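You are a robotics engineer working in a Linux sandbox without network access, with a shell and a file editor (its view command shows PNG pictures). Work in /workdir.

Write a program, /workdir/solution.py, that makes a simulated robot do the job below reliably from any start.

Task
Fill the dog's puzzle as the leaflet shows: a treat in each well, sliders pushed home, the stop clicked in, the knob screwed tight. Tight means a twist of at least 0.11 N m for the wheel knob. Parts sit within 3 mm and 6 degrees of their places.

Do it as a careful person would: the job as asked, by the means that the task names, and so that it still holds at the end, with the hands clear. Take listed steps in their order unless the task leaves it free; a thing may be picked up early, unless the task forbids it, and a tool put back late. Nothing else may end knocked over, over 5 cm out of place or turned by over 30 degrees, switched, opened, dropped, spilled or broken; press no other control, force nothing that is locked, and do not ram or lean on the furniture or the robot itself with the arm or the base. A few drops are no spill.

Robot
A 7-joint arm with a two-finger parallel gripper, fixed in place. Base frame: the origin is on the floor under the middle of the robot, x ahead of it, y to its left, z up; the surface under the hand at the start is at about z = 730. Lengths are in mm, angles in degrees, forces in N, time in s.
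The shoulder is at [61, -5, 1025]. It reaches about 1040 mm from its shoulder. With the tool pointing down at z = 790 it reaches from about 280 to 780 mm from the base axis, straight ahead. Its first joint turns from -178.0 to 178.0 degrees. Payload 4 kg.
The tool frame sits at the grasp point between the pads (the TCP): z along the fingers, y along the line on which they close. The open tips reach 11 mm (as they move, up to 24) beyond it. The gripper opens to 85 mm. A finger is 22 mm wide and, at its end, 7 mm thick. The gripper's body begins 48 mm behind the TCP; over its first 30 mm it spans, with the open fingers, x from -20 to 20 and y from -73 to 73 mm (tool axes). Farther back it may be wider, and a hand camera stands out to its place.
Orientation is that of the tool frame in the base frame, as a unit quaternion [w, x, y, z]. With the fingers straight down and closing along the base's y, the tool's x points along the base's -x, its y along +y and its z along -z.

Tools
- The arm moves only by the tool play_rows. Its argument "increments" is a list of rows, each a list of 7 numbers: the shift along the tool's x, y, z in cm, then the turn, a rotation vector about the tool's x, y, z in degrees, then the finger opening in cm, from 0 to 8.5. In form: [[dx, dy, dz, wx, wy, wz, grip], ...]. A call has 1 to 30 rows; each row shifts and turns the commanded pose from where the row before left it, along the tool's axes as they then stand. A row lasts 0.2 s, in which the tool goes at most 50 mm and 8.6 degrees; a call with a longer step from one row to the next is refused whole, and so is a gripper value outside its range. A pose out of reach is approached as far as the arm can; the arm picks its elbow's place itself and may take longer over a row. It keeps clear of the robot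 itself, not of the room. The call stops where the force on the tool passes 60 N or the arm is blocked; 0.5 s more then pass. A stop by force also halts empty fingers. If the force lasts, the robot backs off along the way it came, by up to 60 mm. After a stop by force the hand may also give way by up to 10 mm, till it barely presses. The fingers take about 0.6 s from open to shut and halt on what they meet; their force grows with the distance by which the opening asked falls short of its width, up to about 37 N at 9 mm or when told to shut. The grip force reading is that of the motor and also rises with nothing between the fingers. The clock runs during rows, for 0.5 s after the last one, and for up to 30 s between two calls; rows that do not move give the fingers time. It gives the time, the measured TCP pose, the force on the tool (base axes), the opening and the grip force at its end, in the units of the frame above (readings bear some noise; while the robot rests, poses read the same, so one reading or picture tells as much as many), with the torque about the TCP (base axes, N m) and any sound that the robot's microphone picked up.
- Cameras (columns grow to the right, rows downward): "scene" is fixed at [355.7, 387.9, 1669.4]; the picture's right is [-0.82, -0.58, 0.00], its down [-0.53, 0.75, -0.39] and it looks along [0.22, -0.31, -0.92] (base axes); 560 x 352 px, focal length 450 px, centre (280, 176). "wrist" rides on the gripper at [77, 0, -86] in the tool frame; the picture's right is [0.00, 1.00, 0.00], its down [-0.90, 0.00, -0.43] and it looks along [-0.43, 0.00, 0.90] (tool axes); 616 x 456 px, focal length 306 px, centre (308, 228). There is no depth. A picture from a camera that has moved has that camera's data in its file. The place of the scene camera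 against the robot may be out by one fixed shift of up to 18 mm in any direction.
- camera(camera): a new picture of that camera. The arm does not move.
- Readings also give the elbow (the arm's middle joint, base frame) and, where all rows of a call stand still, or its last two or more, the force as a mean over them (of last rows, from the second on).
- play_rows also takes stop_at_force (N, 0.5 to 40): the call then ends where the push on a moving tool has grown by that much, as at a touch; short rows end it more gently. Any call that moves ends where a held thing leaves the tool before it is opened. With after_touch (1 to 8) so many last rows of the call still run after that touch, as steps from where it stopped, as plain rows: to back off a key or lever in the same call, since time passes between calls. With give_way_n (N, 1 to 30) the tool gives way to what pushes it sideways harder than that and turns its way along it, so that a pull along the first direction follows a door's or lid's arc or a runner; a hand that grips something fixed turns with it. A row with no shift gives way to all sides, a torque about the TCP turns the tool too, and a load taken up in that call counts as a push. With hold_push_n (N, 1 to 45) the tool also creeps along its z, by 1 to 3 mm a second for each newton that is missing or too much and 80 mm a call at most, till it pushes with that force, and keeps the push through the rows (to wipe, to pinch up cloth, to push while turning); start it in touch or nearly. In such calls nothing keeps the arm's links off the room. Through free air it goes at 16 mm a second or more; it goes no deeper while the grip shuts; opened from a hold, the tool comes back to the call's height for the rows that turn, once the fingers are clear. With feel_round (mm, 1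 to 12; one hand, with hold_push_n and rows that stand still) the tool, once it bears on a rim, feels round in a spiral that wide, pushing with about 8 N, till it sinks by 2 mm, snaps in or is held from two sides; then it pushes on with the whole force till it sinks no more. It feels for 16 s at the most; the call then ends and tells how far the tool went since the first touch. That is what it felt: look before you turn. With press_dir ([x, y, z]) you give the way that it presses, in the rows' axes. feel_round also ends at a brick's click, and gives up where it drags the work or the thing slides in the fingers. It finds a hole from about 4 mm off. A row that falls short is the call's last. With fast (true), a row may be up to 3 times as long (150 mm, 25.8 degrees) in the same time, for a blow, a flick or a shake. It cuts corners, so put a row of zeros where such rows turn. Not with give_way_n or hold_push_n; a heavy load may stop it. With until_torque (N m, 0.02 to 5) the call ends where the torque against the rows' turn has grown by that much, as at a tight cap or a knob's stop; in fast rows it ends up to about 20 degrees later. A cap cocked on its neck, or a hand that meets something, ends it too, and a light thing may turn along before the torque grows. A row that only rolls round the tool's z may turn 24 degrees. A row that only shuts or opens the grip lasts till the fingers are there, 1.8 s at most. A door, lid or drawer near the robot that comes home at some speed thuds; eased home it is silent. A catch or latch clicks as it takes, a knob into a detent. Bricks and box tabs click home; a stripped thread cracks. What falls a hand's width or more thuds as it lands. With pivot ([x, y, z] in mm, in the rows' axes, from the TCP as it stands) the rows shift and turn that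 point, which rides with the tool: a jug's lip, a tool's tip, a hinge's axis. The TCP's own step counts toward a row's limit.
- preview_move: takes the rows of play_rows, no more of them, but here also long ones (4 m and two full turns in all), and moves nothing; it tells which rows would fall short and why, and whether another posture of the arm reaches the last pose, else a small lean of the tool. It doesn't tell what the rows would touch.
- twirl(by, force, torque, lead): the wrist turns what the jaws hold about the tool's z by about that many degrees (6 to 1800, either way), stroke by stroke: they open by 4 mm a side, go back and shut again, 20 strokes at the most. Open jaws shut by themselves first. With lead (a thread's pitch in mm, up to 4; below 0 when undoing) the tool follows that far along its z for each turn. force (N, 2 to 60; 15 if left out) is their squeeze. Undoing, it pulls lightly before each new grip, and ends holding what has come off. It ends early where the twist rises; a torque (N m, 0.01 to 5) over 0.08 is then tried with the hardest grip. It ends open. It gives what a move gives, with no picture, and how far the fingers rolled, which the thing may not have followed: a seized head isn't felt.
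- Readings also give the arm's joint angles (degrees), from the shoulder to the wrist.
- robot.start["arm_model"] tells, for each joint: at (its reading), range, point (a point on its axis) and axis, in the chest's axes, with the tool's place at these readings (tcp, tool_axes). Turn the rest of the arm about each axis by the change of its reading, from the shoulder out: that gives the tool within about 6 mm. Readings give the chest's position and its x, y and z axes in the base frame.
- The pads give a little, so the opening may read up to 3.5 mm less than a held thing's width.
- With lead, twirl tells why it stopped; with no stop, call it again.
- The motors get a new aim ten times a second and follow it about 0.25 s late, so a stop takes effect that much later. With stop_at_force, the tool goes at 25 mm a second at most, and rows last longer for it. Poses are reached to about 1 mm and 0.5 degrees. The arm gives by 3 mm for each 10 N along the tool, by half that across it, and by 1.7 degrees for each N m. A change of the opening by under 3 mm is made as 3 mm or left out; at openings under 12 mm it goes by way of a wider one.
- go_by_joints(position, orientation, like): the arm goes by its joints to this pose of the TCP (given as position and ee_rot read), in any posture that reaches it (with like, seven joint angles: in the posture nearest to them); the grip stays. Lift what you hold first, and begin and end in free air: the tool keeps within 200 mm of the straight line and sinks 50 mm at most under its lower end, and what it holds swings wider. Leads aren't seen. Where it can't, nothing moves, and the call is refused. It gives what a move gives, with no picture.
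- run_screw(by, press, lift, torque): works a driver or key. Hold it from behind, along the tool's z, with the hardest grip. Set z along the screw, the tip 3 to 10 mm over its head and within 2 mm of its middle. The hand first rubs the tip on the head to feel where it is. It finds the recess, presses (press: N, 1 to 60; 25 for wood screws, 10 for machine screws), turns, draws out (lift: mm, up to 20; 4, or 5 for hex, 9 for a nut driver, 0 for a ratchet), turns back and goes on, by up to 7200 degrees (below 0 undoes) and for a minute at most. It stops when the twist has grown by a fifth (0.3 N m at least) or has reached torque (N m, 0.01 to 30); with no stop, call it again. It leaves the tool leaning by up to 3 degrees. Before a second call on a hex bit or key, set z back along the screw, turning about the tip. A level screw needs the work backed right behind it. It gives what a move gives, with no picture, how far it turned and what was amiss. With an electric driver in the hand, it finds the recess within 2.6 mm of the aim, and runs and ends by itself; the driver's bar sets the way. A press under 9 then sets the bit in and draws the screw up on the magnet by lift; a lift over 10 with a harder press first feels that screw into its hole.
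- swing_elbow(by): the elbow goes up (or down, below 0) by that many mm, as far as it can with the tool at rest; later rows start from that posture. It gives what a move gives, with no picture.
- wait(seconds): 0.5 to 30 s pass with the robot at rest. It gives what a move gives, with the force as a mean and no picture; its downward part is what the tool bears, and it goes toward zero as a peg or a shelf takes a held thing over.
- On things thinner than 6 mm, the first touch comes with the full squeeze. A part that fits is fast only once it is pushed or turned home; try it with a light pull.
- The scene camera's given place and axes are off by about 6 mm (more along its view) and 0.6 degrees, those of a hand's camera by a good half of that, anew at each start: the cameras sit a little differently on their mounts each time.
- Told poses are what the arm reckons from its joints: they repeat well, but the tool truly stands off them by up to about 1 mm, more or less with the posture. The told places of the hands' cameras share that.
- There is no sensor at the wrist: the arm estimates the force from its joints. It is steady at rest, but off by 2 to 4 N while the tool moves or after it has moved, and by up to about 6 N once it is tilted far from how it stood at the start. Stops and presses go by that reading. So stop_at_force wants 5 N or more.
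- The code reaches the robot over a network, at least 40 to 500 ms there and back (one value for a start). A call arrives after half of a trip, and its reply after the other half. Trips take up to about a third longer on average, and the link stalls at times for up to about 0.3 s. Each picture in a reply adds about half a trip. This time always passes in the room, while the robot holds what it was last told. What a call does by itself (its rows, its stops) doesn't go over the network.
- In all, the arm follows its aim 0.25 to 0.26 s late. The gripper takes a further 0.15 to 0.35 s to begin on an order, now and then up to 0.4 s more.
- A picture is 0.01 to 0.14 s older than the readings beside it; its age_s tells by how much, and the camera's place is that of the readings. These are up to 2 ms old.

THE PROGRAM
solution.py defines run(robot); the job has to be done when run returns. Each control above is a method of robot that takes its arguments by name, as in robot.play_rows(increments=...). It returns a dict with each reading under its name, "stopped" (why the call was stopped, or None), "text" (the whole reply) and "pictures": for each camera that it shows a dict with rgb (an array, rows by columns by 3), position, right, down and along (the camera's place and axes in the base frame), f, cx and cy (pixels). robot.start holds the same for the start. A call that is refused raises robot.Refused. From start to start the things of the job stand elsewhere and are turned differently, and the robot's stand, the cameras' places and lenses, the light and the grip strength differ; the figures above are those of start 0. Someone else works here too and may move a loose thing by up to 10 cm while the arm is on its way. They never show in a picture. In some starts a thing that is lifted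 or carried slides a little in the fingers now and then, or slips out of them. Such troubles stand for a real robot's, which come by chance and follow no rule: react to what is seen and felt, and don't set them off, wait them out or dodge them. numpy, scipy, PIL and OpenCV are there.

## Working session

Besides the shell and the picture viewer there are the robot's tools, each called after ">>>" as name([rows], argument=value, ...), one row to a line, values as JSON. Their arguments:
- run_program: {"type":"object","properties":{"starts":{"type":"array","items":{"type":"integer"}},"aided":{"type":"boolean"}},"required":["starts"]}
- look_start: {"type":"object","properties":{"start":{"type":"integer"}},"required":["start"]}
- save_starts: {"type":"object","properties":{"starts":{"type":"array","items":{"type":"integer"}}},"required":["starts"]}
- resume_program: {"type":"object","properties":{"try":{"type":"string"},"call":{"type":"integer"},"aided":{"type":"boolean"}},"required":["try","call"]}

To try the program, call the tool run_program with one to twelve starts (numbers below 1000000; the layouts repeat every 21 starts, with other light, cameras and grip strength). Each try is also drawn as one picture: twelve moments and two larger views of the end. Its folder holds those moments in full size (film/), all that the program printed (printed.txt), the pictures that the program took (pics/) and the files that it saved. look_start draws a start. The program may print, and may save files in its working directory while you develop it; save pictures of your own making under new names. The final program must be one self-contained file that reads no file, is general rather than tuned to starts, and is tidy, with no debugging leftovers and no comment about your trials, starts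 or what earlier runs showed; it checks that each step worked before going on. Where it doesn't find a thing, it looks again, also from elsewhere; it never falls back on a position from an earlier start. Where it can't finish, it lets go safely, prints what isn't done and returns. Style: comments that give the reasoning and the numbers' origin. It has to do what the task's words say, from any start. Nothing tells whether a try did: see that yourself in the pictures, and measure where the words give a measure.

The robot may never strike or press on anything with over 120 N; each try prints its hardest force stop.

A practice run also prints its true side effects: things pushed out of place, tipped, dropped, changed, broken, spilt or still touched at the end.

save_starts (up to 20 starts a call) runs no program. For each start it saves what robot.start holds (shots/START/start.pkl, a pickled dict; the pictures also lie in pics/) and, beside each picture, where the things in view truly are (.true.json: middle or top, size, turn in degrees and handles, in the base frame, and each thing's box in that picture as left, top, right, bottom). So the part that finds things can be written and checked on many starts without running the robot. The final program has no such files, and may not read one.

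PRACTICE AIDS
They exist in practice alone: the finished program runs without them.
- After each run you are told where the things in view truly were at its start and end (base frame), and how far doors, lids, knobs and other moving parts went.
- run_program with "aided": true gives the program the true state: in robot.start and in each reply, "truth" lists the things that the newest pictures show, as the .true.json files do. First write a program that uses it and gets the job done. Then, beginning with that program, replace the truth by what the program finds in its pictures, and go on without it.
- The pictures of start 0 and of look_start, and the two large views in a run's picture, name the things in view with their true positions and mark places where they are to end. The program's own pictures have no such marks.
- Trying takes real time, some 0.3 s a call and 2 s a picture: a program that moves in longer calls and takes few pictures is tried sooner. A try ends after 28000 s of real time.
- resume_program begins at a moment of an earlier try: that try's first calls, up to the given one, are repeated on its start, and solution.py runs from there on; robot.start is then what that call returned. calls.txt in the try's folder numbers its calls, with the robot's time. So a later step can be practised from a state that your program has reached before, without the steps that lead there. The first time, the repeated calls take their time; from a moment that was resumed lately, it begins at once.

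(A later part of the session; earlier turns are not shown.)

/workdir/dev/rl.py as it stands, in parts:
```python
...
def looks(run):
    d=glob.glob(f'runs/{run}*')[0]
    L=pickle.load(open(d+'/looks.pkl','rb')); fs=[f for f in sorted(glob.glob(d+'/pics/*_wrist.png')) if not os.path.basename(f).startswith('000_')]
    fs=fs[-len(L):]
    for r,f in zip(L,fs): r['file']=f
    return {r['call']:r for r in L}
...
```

```bash
cd /workdir; for r in runs/008_*; do echo "== $r $(ls -l --time-style=full-iso $r/solution.py $r/log.txt | awk '{print $7}' | cut -c1-8 | tr '\n' ' ')"; grep -E 'TROUBLE|SLID|felt|pressed|twirled|slid|confirm (wheel|knob|slider)|rolled|heard' $r/log.txt | cut -c1-250; tail -n 3 $r/log.txt | head -1; done; head -8 runs/008_start24/log.txt | cut -c1-400
```

```text
== runs/008_start24 08:12:49 07:38:11 
[22] slider [('(383.7,108.5,730.0 y16.0)', np.float64(1.5)), ('(375.0,-95.2,730.0 y54.2)', np.float64(1.33))]
[32]   SLID
[47]   SLID
[62]   SLID
[77]   SLID
[92]   SLID
[97] STEP slider [51.5]
[110]   slid 95.09979528576618 of 93.95112338592695
[113]   confirm slider 0.78 d[ 0.  -2.2 -0. ] r[ 0.  -0.   0.5]
[113] STEP slider [15.5]
[126]   slid 58.39886974551441 of 57.713376341852445
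[129]   confirm slider 0.78 d[-0.1 -2.  -0. ] r[ 0.  -0.   0.4]
[141]   pressed 0 [-1.6  0.1  5.2] d[-0.4 -0.  -1.4] r[ 0.2 -0.2  0.1]
[142]   pressed 5 [-3.3  0.1 13.8] d[-0.4 -0.2 -1.3] r[ 0.3 -0.4  0.1]
[143]   pressed 10 [-6.5  0.5 22.8] d[-0.4 -0.5 -1.2] r[ 0.3 -0.4  0.1]
    #144 R783 t205.9 [579.4, -66.3, 798.3] y59.7 l0.3 F[-10.1, 0.9, 29.9] Tz0.0 w25.6 38.6 J7,-107  mean force: [-10.06, 0.82, 30.23] | heard: snap
[144]   pressed 15 [-10.1   0.9  29.9] d[-0.  -0.1 -0.2] r[ 0.3 -0.5  0.1]
[179]   confirm wheel 1.0 d[ 0.3  0.4 -0. ] r[0.  0.  3.1]
    #192 R1619 t347.6 [478.9, -23.5, 814.9] y-20.3 l-0.1 F[0.1, -0.1, -0.1] Tz-0.14 w46.8 0.0 J53,-156  mean force: [0.08, -0.19, -0.12] | fingers rolled: 1030.0 | strokes: 6
[192]   twirled d[ 0.2 -0.4 -4.5] r[  0.9   0.4 -49.9]
    #193 R2065 t407.9 [478.7, -23.4, 812.7] y-40.9 l-0.4 F[-0.7, -0.8, -0.6] Tz-0.02 w46.1 0.1 J59,-170  mean force: [-0.9, -0.76, -0.67] | fingers rolled: 740.0 | strokes: 5
[193]   twirled d[ 0.4 -0.6 -2.3] r[  0.1   1.  -29.4]
[196]   confirm knob 1.0 d[ 0.3 -0.3 -0. ] r[ 0. -0. -0.]
    #196 R2077 picture
== runs/008_start26 08:12:50 07:38:07 
[22] slider [('(585.5,-4.2,730.0 y133.1)', np.float64(1.5)), ('(685.0,87.4,730.0 y121.0)', np.float64(1.25))]
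[32]   SLID
[47]   SLID
[62]   SLID
[77]   SLID
[92]   SLID
[97] STEP slider [51.5]
[111]   slid 89.91379177422493 of 94.38547540080155
[114]   confirm slider 0.78 d[-0.1 -1.4  0. ] r[-0. -0. -0.]
[114] STEP slider [15.5]
[127]   slid 59.44842765205 of 58.74551635833191
[130]   confirm slider 0.75 d[-0.2 -1.6  0. ] r[0.  0.  0.5]
[142]   pressed 0 [ 1.  -1.   1.6] d[ 0.1  0.2 -1.4] r[-0.  -0.3 -0.3]
[143]   pressed 5 [-1.5 -2.3 12.3] d[-0.   0.4 -1.2] r[-0.2 -0.1 -0.3]
[144]   pressed 10 [-4.  -3.8 22.3] d[-0.1  0.5 -1.1] r[-0.1 -0.2 -0.3]
[145]   pressed 15 [-6.5 -5.2 32.1] d[ 0.   0.5 -0.9] r[-0.3 -0.4 -0.3]
    #146 R755 t200.2 [468.6, 223.8, 796.0] y-85.5 l0.7 F[-8.2, -7.4, 37.4] Tz0.01 w26.0 43.3 J-22,45  mean force: [-8.22, -7.47, 37.43] | heard: snap
[146]   pressed 20 [-8.2 -7.4 37.4] d[-0.2 -0.1  1.5] r[-0.1 -0.2 -0.3]
[180]   confirm wheel 1.0 d[-0.1  0.6 -0. ] r[0.  0.  7.9]
[195] TROUBLE the knob is not where it was
[211] slider []
    #224 R1641 t369.1 [571.6, 189.6, 815.1] y2.8 l0.4 F[0.6, -0.7, 1.3] Tz-0.19 w47.3 0.0 J42,-169  mean force: [0.42, -0.59, 1.27] | fingers rolled: 830.0 | strokes: 6
[224]   twirled d[-0.5 -0.2 -5.4] r[  0.2  -0.7 111.2]
    #225 R2071 t430.6 [571.4, 189.7, 812.6] y3.1 l0.5 F[0.5, -0.5, 0.4] Tz-0.1 w47.3 0.0 J44,-167  mean force: [0.44, -0.24, -0.13] | fingers rolled: 720.0 | strokes: 5
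[225]   twirled d[-0.7 -0.1 -2.9] r[  0.4  -0.6 110.9]
[228]   confirm knob 0.94 d[-0.8 -0.1 -0. ] r[-0. -0. -0.]
    #228 R2082 picture
== runs/008_start35 08:18:29 07:38:12 
[22] slider [('(739.2,-171.3,730.0 y90.5)', np.float64(1.0)), ('(808.6,169.4,730.0 y6.0)', np.float64(1.0))]
[32]   SLID
[47]   SLID
[62]   SLID
[77]   SLID
[92]   SLID
[97] STEP slider [51.5]
[119]   SLID
[122]   slid 96.13142489213824 of 92.34125333972959
[125]   confirm slider 0.89 d[-0.3 -0.6  0. ] r[-0.  -0.  -0.1]
[125] STEP slider [15.5]
[138]   slid 58.01463064207038 of 57.64473542399503
[141]   confirm slider 0.86 d[-0.2 -0.8  0. ] r[0.  0.  0.1]
[153]   pressed 0 [ 0.  -0.3  3. ] d[-0.  -0.5 -1.4] r[-0.1 -0.2 -0. ]
[154]   pressed 5 [-2.8 -1.3 10.8] d[ 0.3 -0.4 -1.3] r[-0.1 -0.1 -0. ]
    #155 R1096 t287.9 [626.1, 81.9, 797.5] y-178.7 l-0.2 F[-6.1, -1.8, 16.8] Tz-0.13 w25.6 30.9 J-9,-13  mean force: [-6.03, -1.7, 17.17] | heard: snap
[155]   pressed 10 [-6.1 -1.8 16.8] d[-0.3  0.2 -0. ] r[-0.1  0.2 -0. ]
[169]   SLID
[189]   confirm wheel 1.0 d[ 0.2  0.1 -0. ] r[0.  0.  2.2]
    #202 R2008 t436.4 [667.2, 183.4, 813.7] y11.2 l0.5 F[1.4, -0.3, -0.6] Tz-0.08 w48.1 0.0 J38,-167  mean force: [1.44, -0.27, -0.71] | fingers rolled: 1020.0 | strokes: 6
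[202]   twirled d[ 0.   0.1 -3.5] r[  0.3  -0.7 -60. ]
    #203 R2405 t497.3 [666.9, 183.2, 810.8] y20.9 l0.1 F[0.8, -0.6, 0.0] Tz-0.12 w47.7 0.0 J35,-158  mean force: [0.86, -0.56, -0.14] | fingers rolled: 710.0 | strokes: 5
[203]   twirled d[ 0.1 -0.2 -0.6] r[  0.1  -0.1 -69.6]
[206]   confirm knob 0.99 d[-0.2  0.7 -0. ] r[-0.  0. -0.]
    #206 R2416 picture
== runs/008_start36 08:17:04 07:38:12 
[22] slider [('(748.8,-66.6,730.0 y4.5)', np.float64(1.33)), ('(841.7,-19.9,730.0 y71.2)', np.float64(0.75))]
[32]   SLID
[47]   SLID
[62]   SLID
[77]   SLID
[97] STEP slider [51.5]
[110]   slid 94.04396342060623 of 93.96168726373024
[113]   confirm slider 0.92 d[-0.  -0.2  0. ] r[0.  0.  0.1]
[113] STEP slider [15.5]
[123]   SLID
[126]   felt d[ 2.8 -0.2 -6.1] r[-0.2  0.3  0.1]
[126] TROUBLE the slider does not go into its place
[146] slider [('(600.4,147.1,730.0 y83.7)', np.float64(0.8))]
[146] STEP slider [15.5]
[156]   SLID
[159]   slid 60.626108368509875 of 57.61680375908898
[162]   confirm slider 0.85 d[-0.2 -1.   0. ] r[0.  0.  0.1]
[174]   pressed 0 [0.3 1.2 5.9] d[-0.6 -0.1 -2.2] r[ 0.1  0.3 -0. ]
[175]   pressed 5 [-2.   0.7 11.5] d[-0.5 -0.2 -2.1] r[ 0.1  0.4 -0. ]
[176]   pressed 10 [-5.2  0.2 18.9] d[-0.4 -0.3 -2. ] r[ 0.1  0.5 -0. ]
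    #177 R1099 t271.5 [681.0, 127.7, 797.8] y173.6 l-0.5 F[-10.3, -1.5, 24.1] Tz-0.07 w25.5 44.9 J-14,-26  mean force: [-9.05, -0.77, 25.19] | heard: snap
[177]   pressed 15 [-10.3  -1.5  24.1] d[-0.6 -0.2 -0.5] r[ 0.1  0.6 -0. ]
[191]   SLID
[211]   confirm wheel 1.0 d[ 0.3  0.2 -0. ] r[-0.  -0.  -0.5]
    #224 R1894 t401.1 [735.4, 222.6, 814.3] y43.4 l0.3 F[-0.4, -0.4, -0.6] Tz-0.11 w45.5 0.0 J14,-151  mean force: [-0.65, -0.38, -0.62] | fingers rolled: 950.0 | strokes: 6
[224]   twirled d[ 0.2 -0.1 -3.5] r[  -1.2    0.6 -129.9]
    #225 R2322 t462.4 [734.6, 222.8, 813.1] y43.1 l0.1 F[0.9, 0.3, 1.2] Tz-0.02 w45.5 0.2 J18,-151  mean force: [1.18, 0.03, 1.06] | fingers rolled: 720.0 | strokes: 5
[225]   twirled d[ 0.5 -0.9 -2.3] r[-7.000e-01 -1.000e-01 -1.295e+02]
[228]   confirm knob 1.0 d[-0.4  0.4  0. ] r[-0. -0. -0.]
    #228 R2331 picture
    #0 R0 t0.0 [446.6, -110.2, 1069.7] y-0.0 l0.0 F[0.0, 0.0, 0.0] Tz0.0 w85.3 0.0 J20,-159  
[1] guess [542.  -8. 760.]
    #2 R4 t1.1 [446.3, -110.5, 1039.8] y-0.0 l-0.0 F[-0.5, -1.2, 0.6] Tz0.05 w85.3 0.1 J20,-159  
    #3 R18 t6.9 [502.2, -257.2, 1040.1] y90.2 l-0.1 F[-0.7, 1.3, 0.9] Tz0.06 w85.3 0.2 J0,-60  
    #4 R21 t7.9 [502.7, -258.2, 1039.8] y90.2 l-0.2 F[-1.8, -0.2, 0.2] Tz0.08 w85.3 0.1 J0,-60  
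['stopped', 'text', 'time', 'position', 'ee_rot', 'contact_force', 'torque', 'grip_width', 'finger_force', 'joint angles', 'elbow', "joints allow a turn about the tool's z of", 'chest position', 'chest axes', 'truth', 'pictures']
    #5 R23 picture
    #6 R29 t10.3 [503.1, -7.3, 1041.0] y89.5 l0.2 F[-0.4, 0.3, -0.6] Tz0.09 w85.3 0.1 J-4,-90  
```

```bash
cd /workdir && for r in runs/008_*; do echo "== $r"; grep -E '^\[[0-9]+\] (STEP|  held|  lowered)' $r/log.txt | sed 's/STEP//; s/ r\[.*//' | awk '{ if ($2=="held"||$2=="lowered") printf " %s", $0; else printf "\n%s", $2 }' | sed 's/  */ /g' | cut -c1-200; echo; done
```

```text
== runs/008_start24

treat [32] held 0.91 [ 1.7 -0.2 -2.1] first 0.97 [-1.1 0.1 2.7]
treat [47] held 0.97 [ 2.6 0. -2.5] first 0.92 [-3. -0.1 5.1]
treat [62] held 1.0 [ 4.2 0.3 -5.2] first 0.97 [-3.2 -0.3 5.8]
treat [77] held 0.97 [ 4.8 0.1 -6.1] first 0.97 [-3.9 -0.1 5.2]
treat [92] held 1.0 [ 4.1 0.1 -5.3] first 0.97 [-3.5 -0.3 6.3]
slider [107] held 0.83 [ 1.9 0.3 -1.2] first 0.94 [-0.4 -0.3 1.7] [109] lowered d[-0. -0.2 -0.1]
slider [123] held 0.77 [ 0.1 -0.1 1.3] first 1.0 [ 0.8 -0. -0.7] [125] lowered d[-0.3 -0.1 0. ]
stop [139] held 0.94 [ 1.7 -0.2 -1.7] first 1.0 [ 0.3 -0.1 0.6]
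cover [159] held 0.99 [ 1. 0. -1.1] first 0.85 [ 0.6 0.3 -0.8] [161] lowered d[-0. 0.6 0.3]
wheel [174] held 0.85 [0.2 0. 0. ] first 1.0 [-0.1 -0.1 -0.3] [176] lowered d[ 0.4 0.1 -0.3]
knob [189] held 0.86 [-0.6 0. 0.6] first 0.91 [-1.1 -0.2 2.4] [191] lowered d[-0.6 -0.3 -7.8]

== runs/008_start26

treat [32] held 1.0 [ 3.1 -0.1 -3.9] first 1.0 [-2.3 0.2 3.8]
treat [47] held 0.92 [ 2.9 -0. -3.5] first 0.97 [-2.2 0.3 3.4]
treat [62] held 0.97 [ 2. 0. -2.2] first 1.0 [-2.3 0.3 4.2]
treat [77] held 1.0 [ 2.9 -0.3 -3.3] first 1.0 [-2.5 0.3 4.8]
treat [92] held 1.0 [ 3.4 -0.1 -4.2] first 1.0 [-2.1 0.1 4.7]
slider [108] held 1.0 [ 0.7 0.3 -0.5] first 1.0 [-0.3 0.1 -0.4] [110] lowered d[-0.4 -0.2 -0.4]
slider [124] held 0.99 [ 1.2 -0.3 -1.2] first 0.97 [ 0.4 0.2 -1.6] [126] lowered d[0.7 0.5 0.2]
stop [140] held 0.93 [ 1. -0.5 -1.2] first 1.0 [0.2 0. 1. ]
cover [160] held 0.97 [ 0.7 -0.1 -0.7] first 1.0 [ 1. -0. -1.1] [162] lowered d[-0.7 0.3 0.3]
wheel [175] held 0.95 [-0.1 -0. 0.2] first 0.98 [-0.4 0.1 0.3] [177] lowered d[ 0.1 -0.3 -0.3]
knob
knob [221] held 0.86 [-0.8 0. 0.8] first 0.94 [-1.4 0.3 1.6] [223] lowered d[ 0.3 -0.3 -7.9]

== runs/008_start35

treat [32] held 0.87 [ 7.2 -0. -9.8] first 0.97 [-4.4 -0.2 5.2]
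treat [47] held 0.97 [ 4.2 0.1 -4.3] first 0.97 [-4.4 -0.2 5.4]
treat [62] held 0.82 [ 5.7 0.1 -7.3] first 0.93 [-4.5 -0.1 5.9]
treat [77] held 1.0 [ 2. -0.3 -2.1] first 0.97 [-1.8 0.2 3.2]
treat [92] held 0.92 [ 1.8 -0.1 -1.8] first 1.0 [-2.5 0.2 4.7]
slider [119] held 0.85 [ 4.6 0.1 -3.9] first 0.96 [-3.7 -0.2 3.5] [121] lowered d[ 1.7 0.1 -3.8]
slider [135] held 0.92 [0.5 0.1 0. ] first 0.91 [ 0.2 -0.1 -0.2] [137] lowered d[ 0.4 -0.3 -0.4]
stop [151] held 0.8 [ 0.4 0.2 -0.4] first 1.0 [-1.3 0.1 3.1]
cover [169] held 0.9 [ 1.6 0.1 -2.5] first 0.89 [ 0.6 -0.1 0.5] [171] lowered d[ 0.6 -0.6 -2.8]
wheel [184] held 1.0 [ 0.1 -0.1 -0.2] first 1.0 [-0.4 -0. -0. ] [186] lowered d[-0.5 0.1 0.3]
knob [199] held 0.93 [-0.6 -0.2 0.9] first 0.93 [-1.9 0. 2.8] [201] lowered d[-0.2 -0.3 -7.9]

== runs/008_start36

treat [32] held 1.0 [ 4. -0.4 -4.8] first 1.0 [-3.2 0.3 5. ]
treat [47] held 1.0 [ 3.9 -0.3 -4.5] first 1.0 [-2.6 0.4 5. ]
treat [62] held 1.0 [ 3.7 -0.3 -4.3] first 1.0 [-2.8 0.5 5.3]
treat [77] held 0.98 [ 3.8 0.2 -5. ] first 0.95 [-4.2 0.3 6.5]
treat [92] held 0.91 [-0.2 -0.1 0.9] first 1.0 [-1.8 0.3 2.7]
slider [107] held 0.84 [0.5 0.1 1. ] first 0.99 [ 0.3 -0.1 -0.3] [109] lowered d[ 0.1 -0.4 -1. ]
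slider [123] held 0.88 [ 3.5 0.8 -5.2] first 0.93 [-3.1 -0.6 4.4] [125] lowered d[ 2.5 0. -6.3]
slider [156] held 0.9 [ 2.9 -0. -3. ] first 0.92 [-2.1 0. 3.4] [158] lowered d[ 0.4 -0.1 -4. ]
stop [172] held 0.77 [-0. 0. 0.5] first 1.0 [-1.1 0.3 2.7]
cover [191] held 0.91 [ 1.7 0. -2.7] first 0.94 [-1.1 0.4 0.5] [193] lowered d[ 1.1 -0.1 -2.9]
wheel [206] held 0.97 [-0.1 0.1 -0. ] first 0.99 [-0.1 0. 0.2] [208] lowered d[ 0.3 0.3 -0.4]
knob [221] held 0.8 [ 1. -0.2 -2.1] first 0.92 [-1.3 0. 2.9] [223] lowered d[-0.5 -0.1 -8. ]
```

```bash
cd /workdir && sed -n '/STEP wheel/,/confirm wheel/p' runs/008_start26/log.txt | cut -c1-170; python3 - <<'E'
exec(open('dev/rl.py').read())
for run in ('008_start26','008_start24','008_start35','008_start36'):
    L=looks(run); out=[]
    for c,r in L.items():
        T=r['truth']; T=T['things'] if isinstance(T,dict) else T
        w=[x for x in T if 'wheel' in x['name'] and 'knob' not in x['name']]
        if w and c>160: out.append((c,w[0]['yaw'],w[0]['tilt']))
    print(run,out)
    r=L[97]; print([(x['centre'][2],x['tilt']) for c in (37,52,67,82,97) for x in L[c]['truth'] if 'treat' in x['name'] and x['centre'][2]>738])
E
sed -n '/STEP slider \[51/,/confirm slider/p' runs/008_start26/log.txt | tail -n 12 | cut -c1-170
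```

```text
[165] STEP wheel []
[165]   plan [  0.5 130.    0. ]
    #166 R856 t223.7 [410.6, 148.3, 877.0] y-36.3 l-0.7 F[0.9, -0.3, -1.1] Tz-0.07 w39.2 0.0 J-44,95  mean force: [0.84, -0.36, -1.05]
    #167 R865 t226.5 [609.4, 415.2, 841.2] y-26.8 l0.2 F[2.8, -1.5, -0.5] Tz-0.11 w49.3 0.1 J-36,105  
    #168 R866 picture
[168]   seen (608.8,416.1,730.0 y-156.2) 1.0 d[ 0.2 -1.   0. ] r[0.  0.  0.7]
    #169 R869 t227.6 [608.1, 415.4, 782.4] y-26.3 l-0.1 F[3.6, -0.1, -0.2] Tz-0.02 w49.3 0.0 J-35,104  
    #170 R873 t229.0 [608.6, 416.2, 765.3] y-25.8 l-0.1 F[1.2, -0.2, 0.8] Tz0.02 w49.3 0.1 J-35,104  
    #171 R879 t230.5 [609.3, 416.7, 765.1] y-25.8 l-0.1 F[0.0, 1.1, -0.6] Tz-0.01 w31.9 35.9 J-35,105  mean force: [0.24, 0.74, 0.04]
    #172 R881 picture
    #173 R887 t231.8 [608.1, 417.0, 821.4] y-25.8 l-0.1 F[0.3, -0.2, -1.6] Tz-0.06 w31.9 35.1 J-35,106  
    #174 R902 t234.8 [571.9, 189.2, 840.1] y-45.8 l0.2 F[-0.7, 0.4, -1.7] Tz-0.01 w31.6 34.7 J-35,91  
    #175 R903 picture
[175]   held 0.95 [-0.1 -0.   0.2] first 0.98 [-0.4  0.1  0.3]
[175]   board 1.0 d[ 0.3 -0.3  0.1] r[0. 0. 0.]
    #176 R909 t235.9 [571.7, 189.4, 830.6] y-45.8 l-0.3 F[1.5, 0.4, -2.0] Tz0.03 w31.6 34.8 J-35,92  
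[176]   off d[-0.4 -0.2  0.3] r[-0.2  0.2  0.2]
    #177 R937 t240.7 [571.3, 189.7, 795.2] y-45.3 l-0.2 F[2.0, 1.1, 0.2] Tz0.0 w31.1 32.9 J-34,91 TOUCH 
[177]   lowered d[ 0.1 -0.3 -0.3] r[-0.2  0.1 -0.3]
    #178 R945 t242.2 [571.3, 189.8, 795.2] y-45.3 l-0.2 F[1.8, 1.0, 0.0] Tz-0.02 w41.2 0.1 J-34,91  mean force: [1.81, 0.97, 0.1]
    #179 R950 t243.8 [570.6, 190.0, 870.1] y-45.3 l-0.2 F[0.6, 1.5, -0.3] Tz-0.14 w41.2 0.0 J-37,93  
    #180 R951 picture
[180]   board 1.0 d[-0.4  0.1  0.1] r[0. 0. 0.]
[180]   confirm wheel 1.0 d[-0.1  0.6 -0. ] r[0.  0.  7.9]
008_start26 [(165, -157.0, 0), (168, -157.0, 0), (172, -157.0, 0), (175, -173.0, 0), (180, -168.0, 0), (183, -168.0, 0), (187, -168.0, 0), (195, -168.0, 0), (197, -168.0, 0), (201, -168.0, 0), (203, -168.0, 0), (205, -168.0, 0), (207, -168.0, 0), (209, -168.0, 0), (211, -168.0, 0), (214, -168.0, 0), (218, -168.0, 0), (221, -168.0, 0), (228, -168.0, 0)]
[(744.0, 0), (744.0, 0), (744.0, 0), (744.0, 0), (744.0, 0), (744.0, 0), (744.0, 0), (744.0, 0), (744.0, 0), (744.0, 0), (744.0, 0), (744.0, 0), (744.0, 0), (744.0, 0), (744.0, 0)]
008_start24 [(164, 6.0, 0), (167, 6.0, 0), (171, 6.0, 0), (174, 3.0, 2), (179, 3.0, 0), (182, 3.0, 0), (186, 3.0, 0), (189, 3.0, 0), (196, 3.0, 0)]
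[(744.0, 0), (744.0, 0), (744.0, 0), (744.0, 0), (744.0, 0), (744.0, 0), (744.0, 0), (744.0, 0), (744.0, 0), (744.0, 0), (744.0, 0), (744.0, 0), (744.0, 0), (744.0, 0), (744.0, 0)]
008_start35 [(162, 118.0, 0), (166, 118.0, 0), (169, 118.0, 0), (174, 118.0, 0), (177, 118.0, 0), (181, 120.0, 0), (184, -88.0, 0), (189, -87.0, 0), (192, -87.0, 0), (196, -87.0, 0), (199, -87.0, 0), (206, -87.0, 0)]
[(749.0, 90), (749.0, 90), (744.0, 0), (749.0, 90), (744.0, 0), (744.0, 0), (744.0, 0), (749.0, 90), (744.0, 0), (744.0, 0), (744.0, 0), (749.0, 90), (744.0, 0), (744.0, 0), (744.0, 0)]
008_start36 [(162, 176.0, 0), (165, 176.0, 0), (169, 176.0, 0), (172, 176.0, 0), (181, 176.0, 0), (184, 176.0, 0), (188, 176.0, 0), (191, 176.0, 0), (196, 176.0, 0), (199, 176.0, 0), (203, 175.0, 0), (206, -97.0, 0), (211, -97.0, 0), (214, -97.0, 0), (218, -97.0, 0), (221, -97.0, 0), (228, -97.0, 0)]
[(744.0, 0), (744.0, 0), (744.0, 0), (744.0, 0), (744.0, 0), (744.0, 0), (744.0, 0), (744.0, 0), (744.0, 0), (744.0, 0), (744.0, 0), (744.0, 0), (744.0, 0), (744.0, 0), (744.0, 0)]
[108]   board 0.97 d[0.2 0.5 0.2] r[ 0.   0.1 -0.1]
    #109 R496 t142.6 [468.3, 223.5, 812.2] y93.9 l-0.2 F[2.3, 1.4, -0.8] Tz-0.1 w14.0 37.6 J20,-98  
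[109]   off d[0.5 0.3 0.1] r[ 0.1 -0.   0.1]
    #110 R508 t145.5 [468.7, 224.4, 797.7] y94.5 l-0.3 F[0.6, -0.1, -1.7] Tz0.01 w14.0 37.4 J20,-98 TOUCH 
[110]   lowered d[-0.4 -0.2 -0.4] r[-0.   0.1 -0.5]
    #111 R539 t151.1 [474.9, 134.7, 797.4] y94.5 l-0.2 F[0.1, 0.3, 2.3] Tz-0.14 w14.0 37.0 J19,-86 TOUCH 
[111]   slid 89.91379177422493 of 94.38547540080155
    #112 R545 t152.7 [475.1, 135.0, 796.2] y94.5 l-0.2 F[0.8, -0.2, 0.1] Tz-0.09 w23.5 0.1 J19,-86  mean force: [0.71, 0.2, 0.67]
    #113 R549 t154.2 [475.5, 134.6, 870.6] y94.5 l-0.2 F[0.9, 0.3, -2.4] Tz-0.17 w23.5 0.1 J23,-90  
    #114 R550 picture
[114]   board 0.96 d[ 0.1 -0.  -0.5] r[-0.  0.  0.]
[114]   confirm slider 0.78 d[-0.1 -1.4  0. ] r[-0. -0. -0.]
```

```bash
cd /workdir && for r in runs/008_*; do sed -n '/STEP wheel/,/confirm wheel/p' $r/log.txt | grep -E 'plan|seen|confirm|TOUCH' | cut -c1-130; done; grep -h -E 'guess|calibrated|boards' runs/008_*/log.txt | sed 's/np.float64//g' | cut -c1-260; grep -h 'confirm' runs/008_*/log.txt | grep -E 'stop|peg|treat' | awk '{print $3,$4,$5,$6,$7,$8}' | sed 's/r\[.*//' | tr '\n' ';'
```

```text
[164]   plan [  2.9 180.    0. ]
[167]   seen (535.8,325.3,730.0 y5.7) 1.0 d[ 0.1 -0.1  0. ] r[0.  0.  0.4]
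    #176 R1010 t258.9 [479.8, -23.4, 794.8] y180.0 l-0.3 F[0.0, 0.2, 0.4] Tz-0.04 w32.1 40.7 J-20,-17 TOUCH 
[179]   confirm wheel 1.0 d[ 0.3  0.4 -0. ] r[0.  0.  3.1]
[165]   plan [  0.5 130.    0. ]
[168]   seen (608.8,416.1,730.0 y-156.2) 1.0 d[ 0.2 -1.   0. ] r[0.  0.  0.7]
    #177 R937 t240.7 [571.3, 189.7, 795.2] y-45.3 l-0.2 F[2.0, 1.1, 0.2] Tz0.0 w31.1 32.9 J-34,91 TOUCH 
[180]   confirm wheel 1.0 d[-0.1  0.6 -0. ] r[0.  0.  7.9]
[174]   plan [72.6 70.  12. ]
[177]   seen (756.0,342.2,730.0 y118.4) 1.0 d[ 0.3 -0.1  0. ] r[ 0.   0.  -0.7]
[189]   confirm wheel 1.0 d[ 0.2  0.1 -0. ] r[0.  0.  2.2]
[196]   plan [86.6 10.  20. ]
[199]   seen (767.4,398.8,730.0 y175.7) 1.0 d[ 0.2 -0.3  0. ] r[ 0.  0. -2.]
[211]   confirm wheel 1.0 d[ 0.3  0.2 -0. ] r[-0.  -0.  -0.5]
[1] guess [542.  -8. 760.]
[15] boards [('(546.5,-20.2,755.5 y0.2)', 0.89), ('(548.2,-20.3,756.8 y0.3)', 0.99), ('(823.4,167.6,756.0 y-110.2)', 0.23), ('(545.1,-25.4,755.3 y0.0)', 0.92), ('(543.4,-26.2,755.9 y0.2)', 0.99), ('(661.3,-338.7,759.3 y0.9)', 0.05)]
[22] calibrated (546.0,-23.4,760.0 y-0.1) [0.89 0.98 0.94 0.99 0.97 0.97 0.96] d[ 1.5 -2.8 -5.2] r[-0.3  0.   0.4]
[1] guess [485. 189. 760.]
[15] boards [('(508.8,180.7,757.0 y-175.9)', 0.99), ('(509.2,180.4,758.6 y-175.9)', 0.96), ('(752.6,737.7,760.0 y-112.0)', 0.0), ('(502.3,188.0,756.6 y-175.9)', 0.99), ('(502.4,188.7,757.5 y-175.9)', 0.91)]
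[22] calibrated (505.5,184.6,760.0 y-176.0) [0.99 0.96 0.98 0.9  0.96 0.98 0.98] d[-2.   0.1 -4.1] r[ 0.3 -0.2 -0. ]
[198] guess [506. 185. 760.]
[211] boards [('(505.8,184.8,760.1 y-176.0)', 0.7), ('(506.1,184.7,760.3 y-176.1)', 0.72), ('(720.9,722.5,759.9 y75.6)', 0.07), ('(505.9,184.2,759.9 y-176.0)', 0.69), ('(505.8,184.8,759.3 y-176.1)', 0.63)]
[1] guess [649.  87. 760.]
[15] boards [('(669.6,118.3,763.5 y-88.6)', 0.93), ('(669.4,119.2,762.8 y-88.6)', 0.93), ('(667.3,115.9,766.6 y-88.7)', 1.0), ('(668.0,114.8,763.0 y-88.7)', 0.97), ('(667.7,114.5,762.1 y-88.6)', 0.79)]
[22] calibrated (669.0,116.8,760.0 y-88.6) [0.99 0.93 1.   0.98 0.81 0.96 0.98 0.97] d[-0.6 -1.4  2.3] r[-0.3 -0.  -0. ]
[1] guess [712. 148. 760.]
[15] boards [('(800.4,-235.4,762.5 y-177.6)', 0.07), ('(734.1,154.3,766.9 y-96.4)', 0.97), ('(732.8,154.9,770.8 y-96.3)', 0.97), ('(721.2,158.0,764.6 y-96.5)', 1.0), ('(720.7,157.0,768.5 y-96.3)', 0.9), ('(721.4,156.6,770.2 y-96.2)', 0.78)]
[22] calibrated (727.9,155.8,760.0 y-96.2) [0.97 0.97 1.   0.95 0.79 0.95 0.99 0.92] d[-6.3  0.1  6.6] r[ 0.7  0.  -0.1]
[133] guess [728. 156. 759.]
[146] boards [('(726.8,155.5,761.0 y-96.3)', 0.8), ('(726.8,156.1,761.5 y-96.3)', 0.87), ('(741.8,200.6,757.4 y173.5)', 0.57), ('(727.0,157.0,761.8 y-96.4)', 0.91), ('(727.4,156.1,760.2 y-96.4)', 0.93), ('(680.9,111.8,755.4 y-6.4)', 0.55)]
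treat 0.84 d[-0.2 2.4 -0. ];treat 0.74 d[0.6 1.6 0. ];treat 0.93 d[-1.6 1.3 0. ];treat 1.0 d[-0.8 -3.6 -0. ];treat 1.0 d[-0.7 -3.2 -0. ];stop 0.87 d[ 0.5 0.8 -0.;cover peg 0.81 d[-0.2 -1.2 0.;treat 1.0 d[ 1.4 2.3 -0.;treat 1.0 d[ 3.5 1.5 -0.;treat 0.92 d[ 0.3 0.4 -0.;treat 0.87 d[-1.4 2.2 0. ];treat 0.82 d[-0.5 2.1 0. ];stop 0.7 d[-0.1 0.8 -0. ];cover peg 0.85 d[-1.1 0.8 0.;treat 0.62 d[-0.8 -3.8 0. ];treat 1.0 d[ 3.1 -3.4 -0.;treat 0.85 d[-4.6 -0.6 0. ];treat 0.8 d[-1.1 -2.7 0. ];treat 0.65 d[-1.2 -1.7 0. ];stop 0.63 d[-0.1 -0.8 0. ];cover peg 0.89 d[-2.2 0.1 0.;treat 1.0 d[ 3.6 1.4 -0.;treat 1.0 d[ 2.5 -1.1 -0.;treat 0.83 d[ 1.9 0.9 -0.;treat 0.85 d[-0.1 -2.8 -0. ];treat 0.61 d[-0.2 -1.3 0. ];stop 0.66 d[-0.1 -0.9 0. ];cover peg 0.95 d[-2. -1.6 0.;
```

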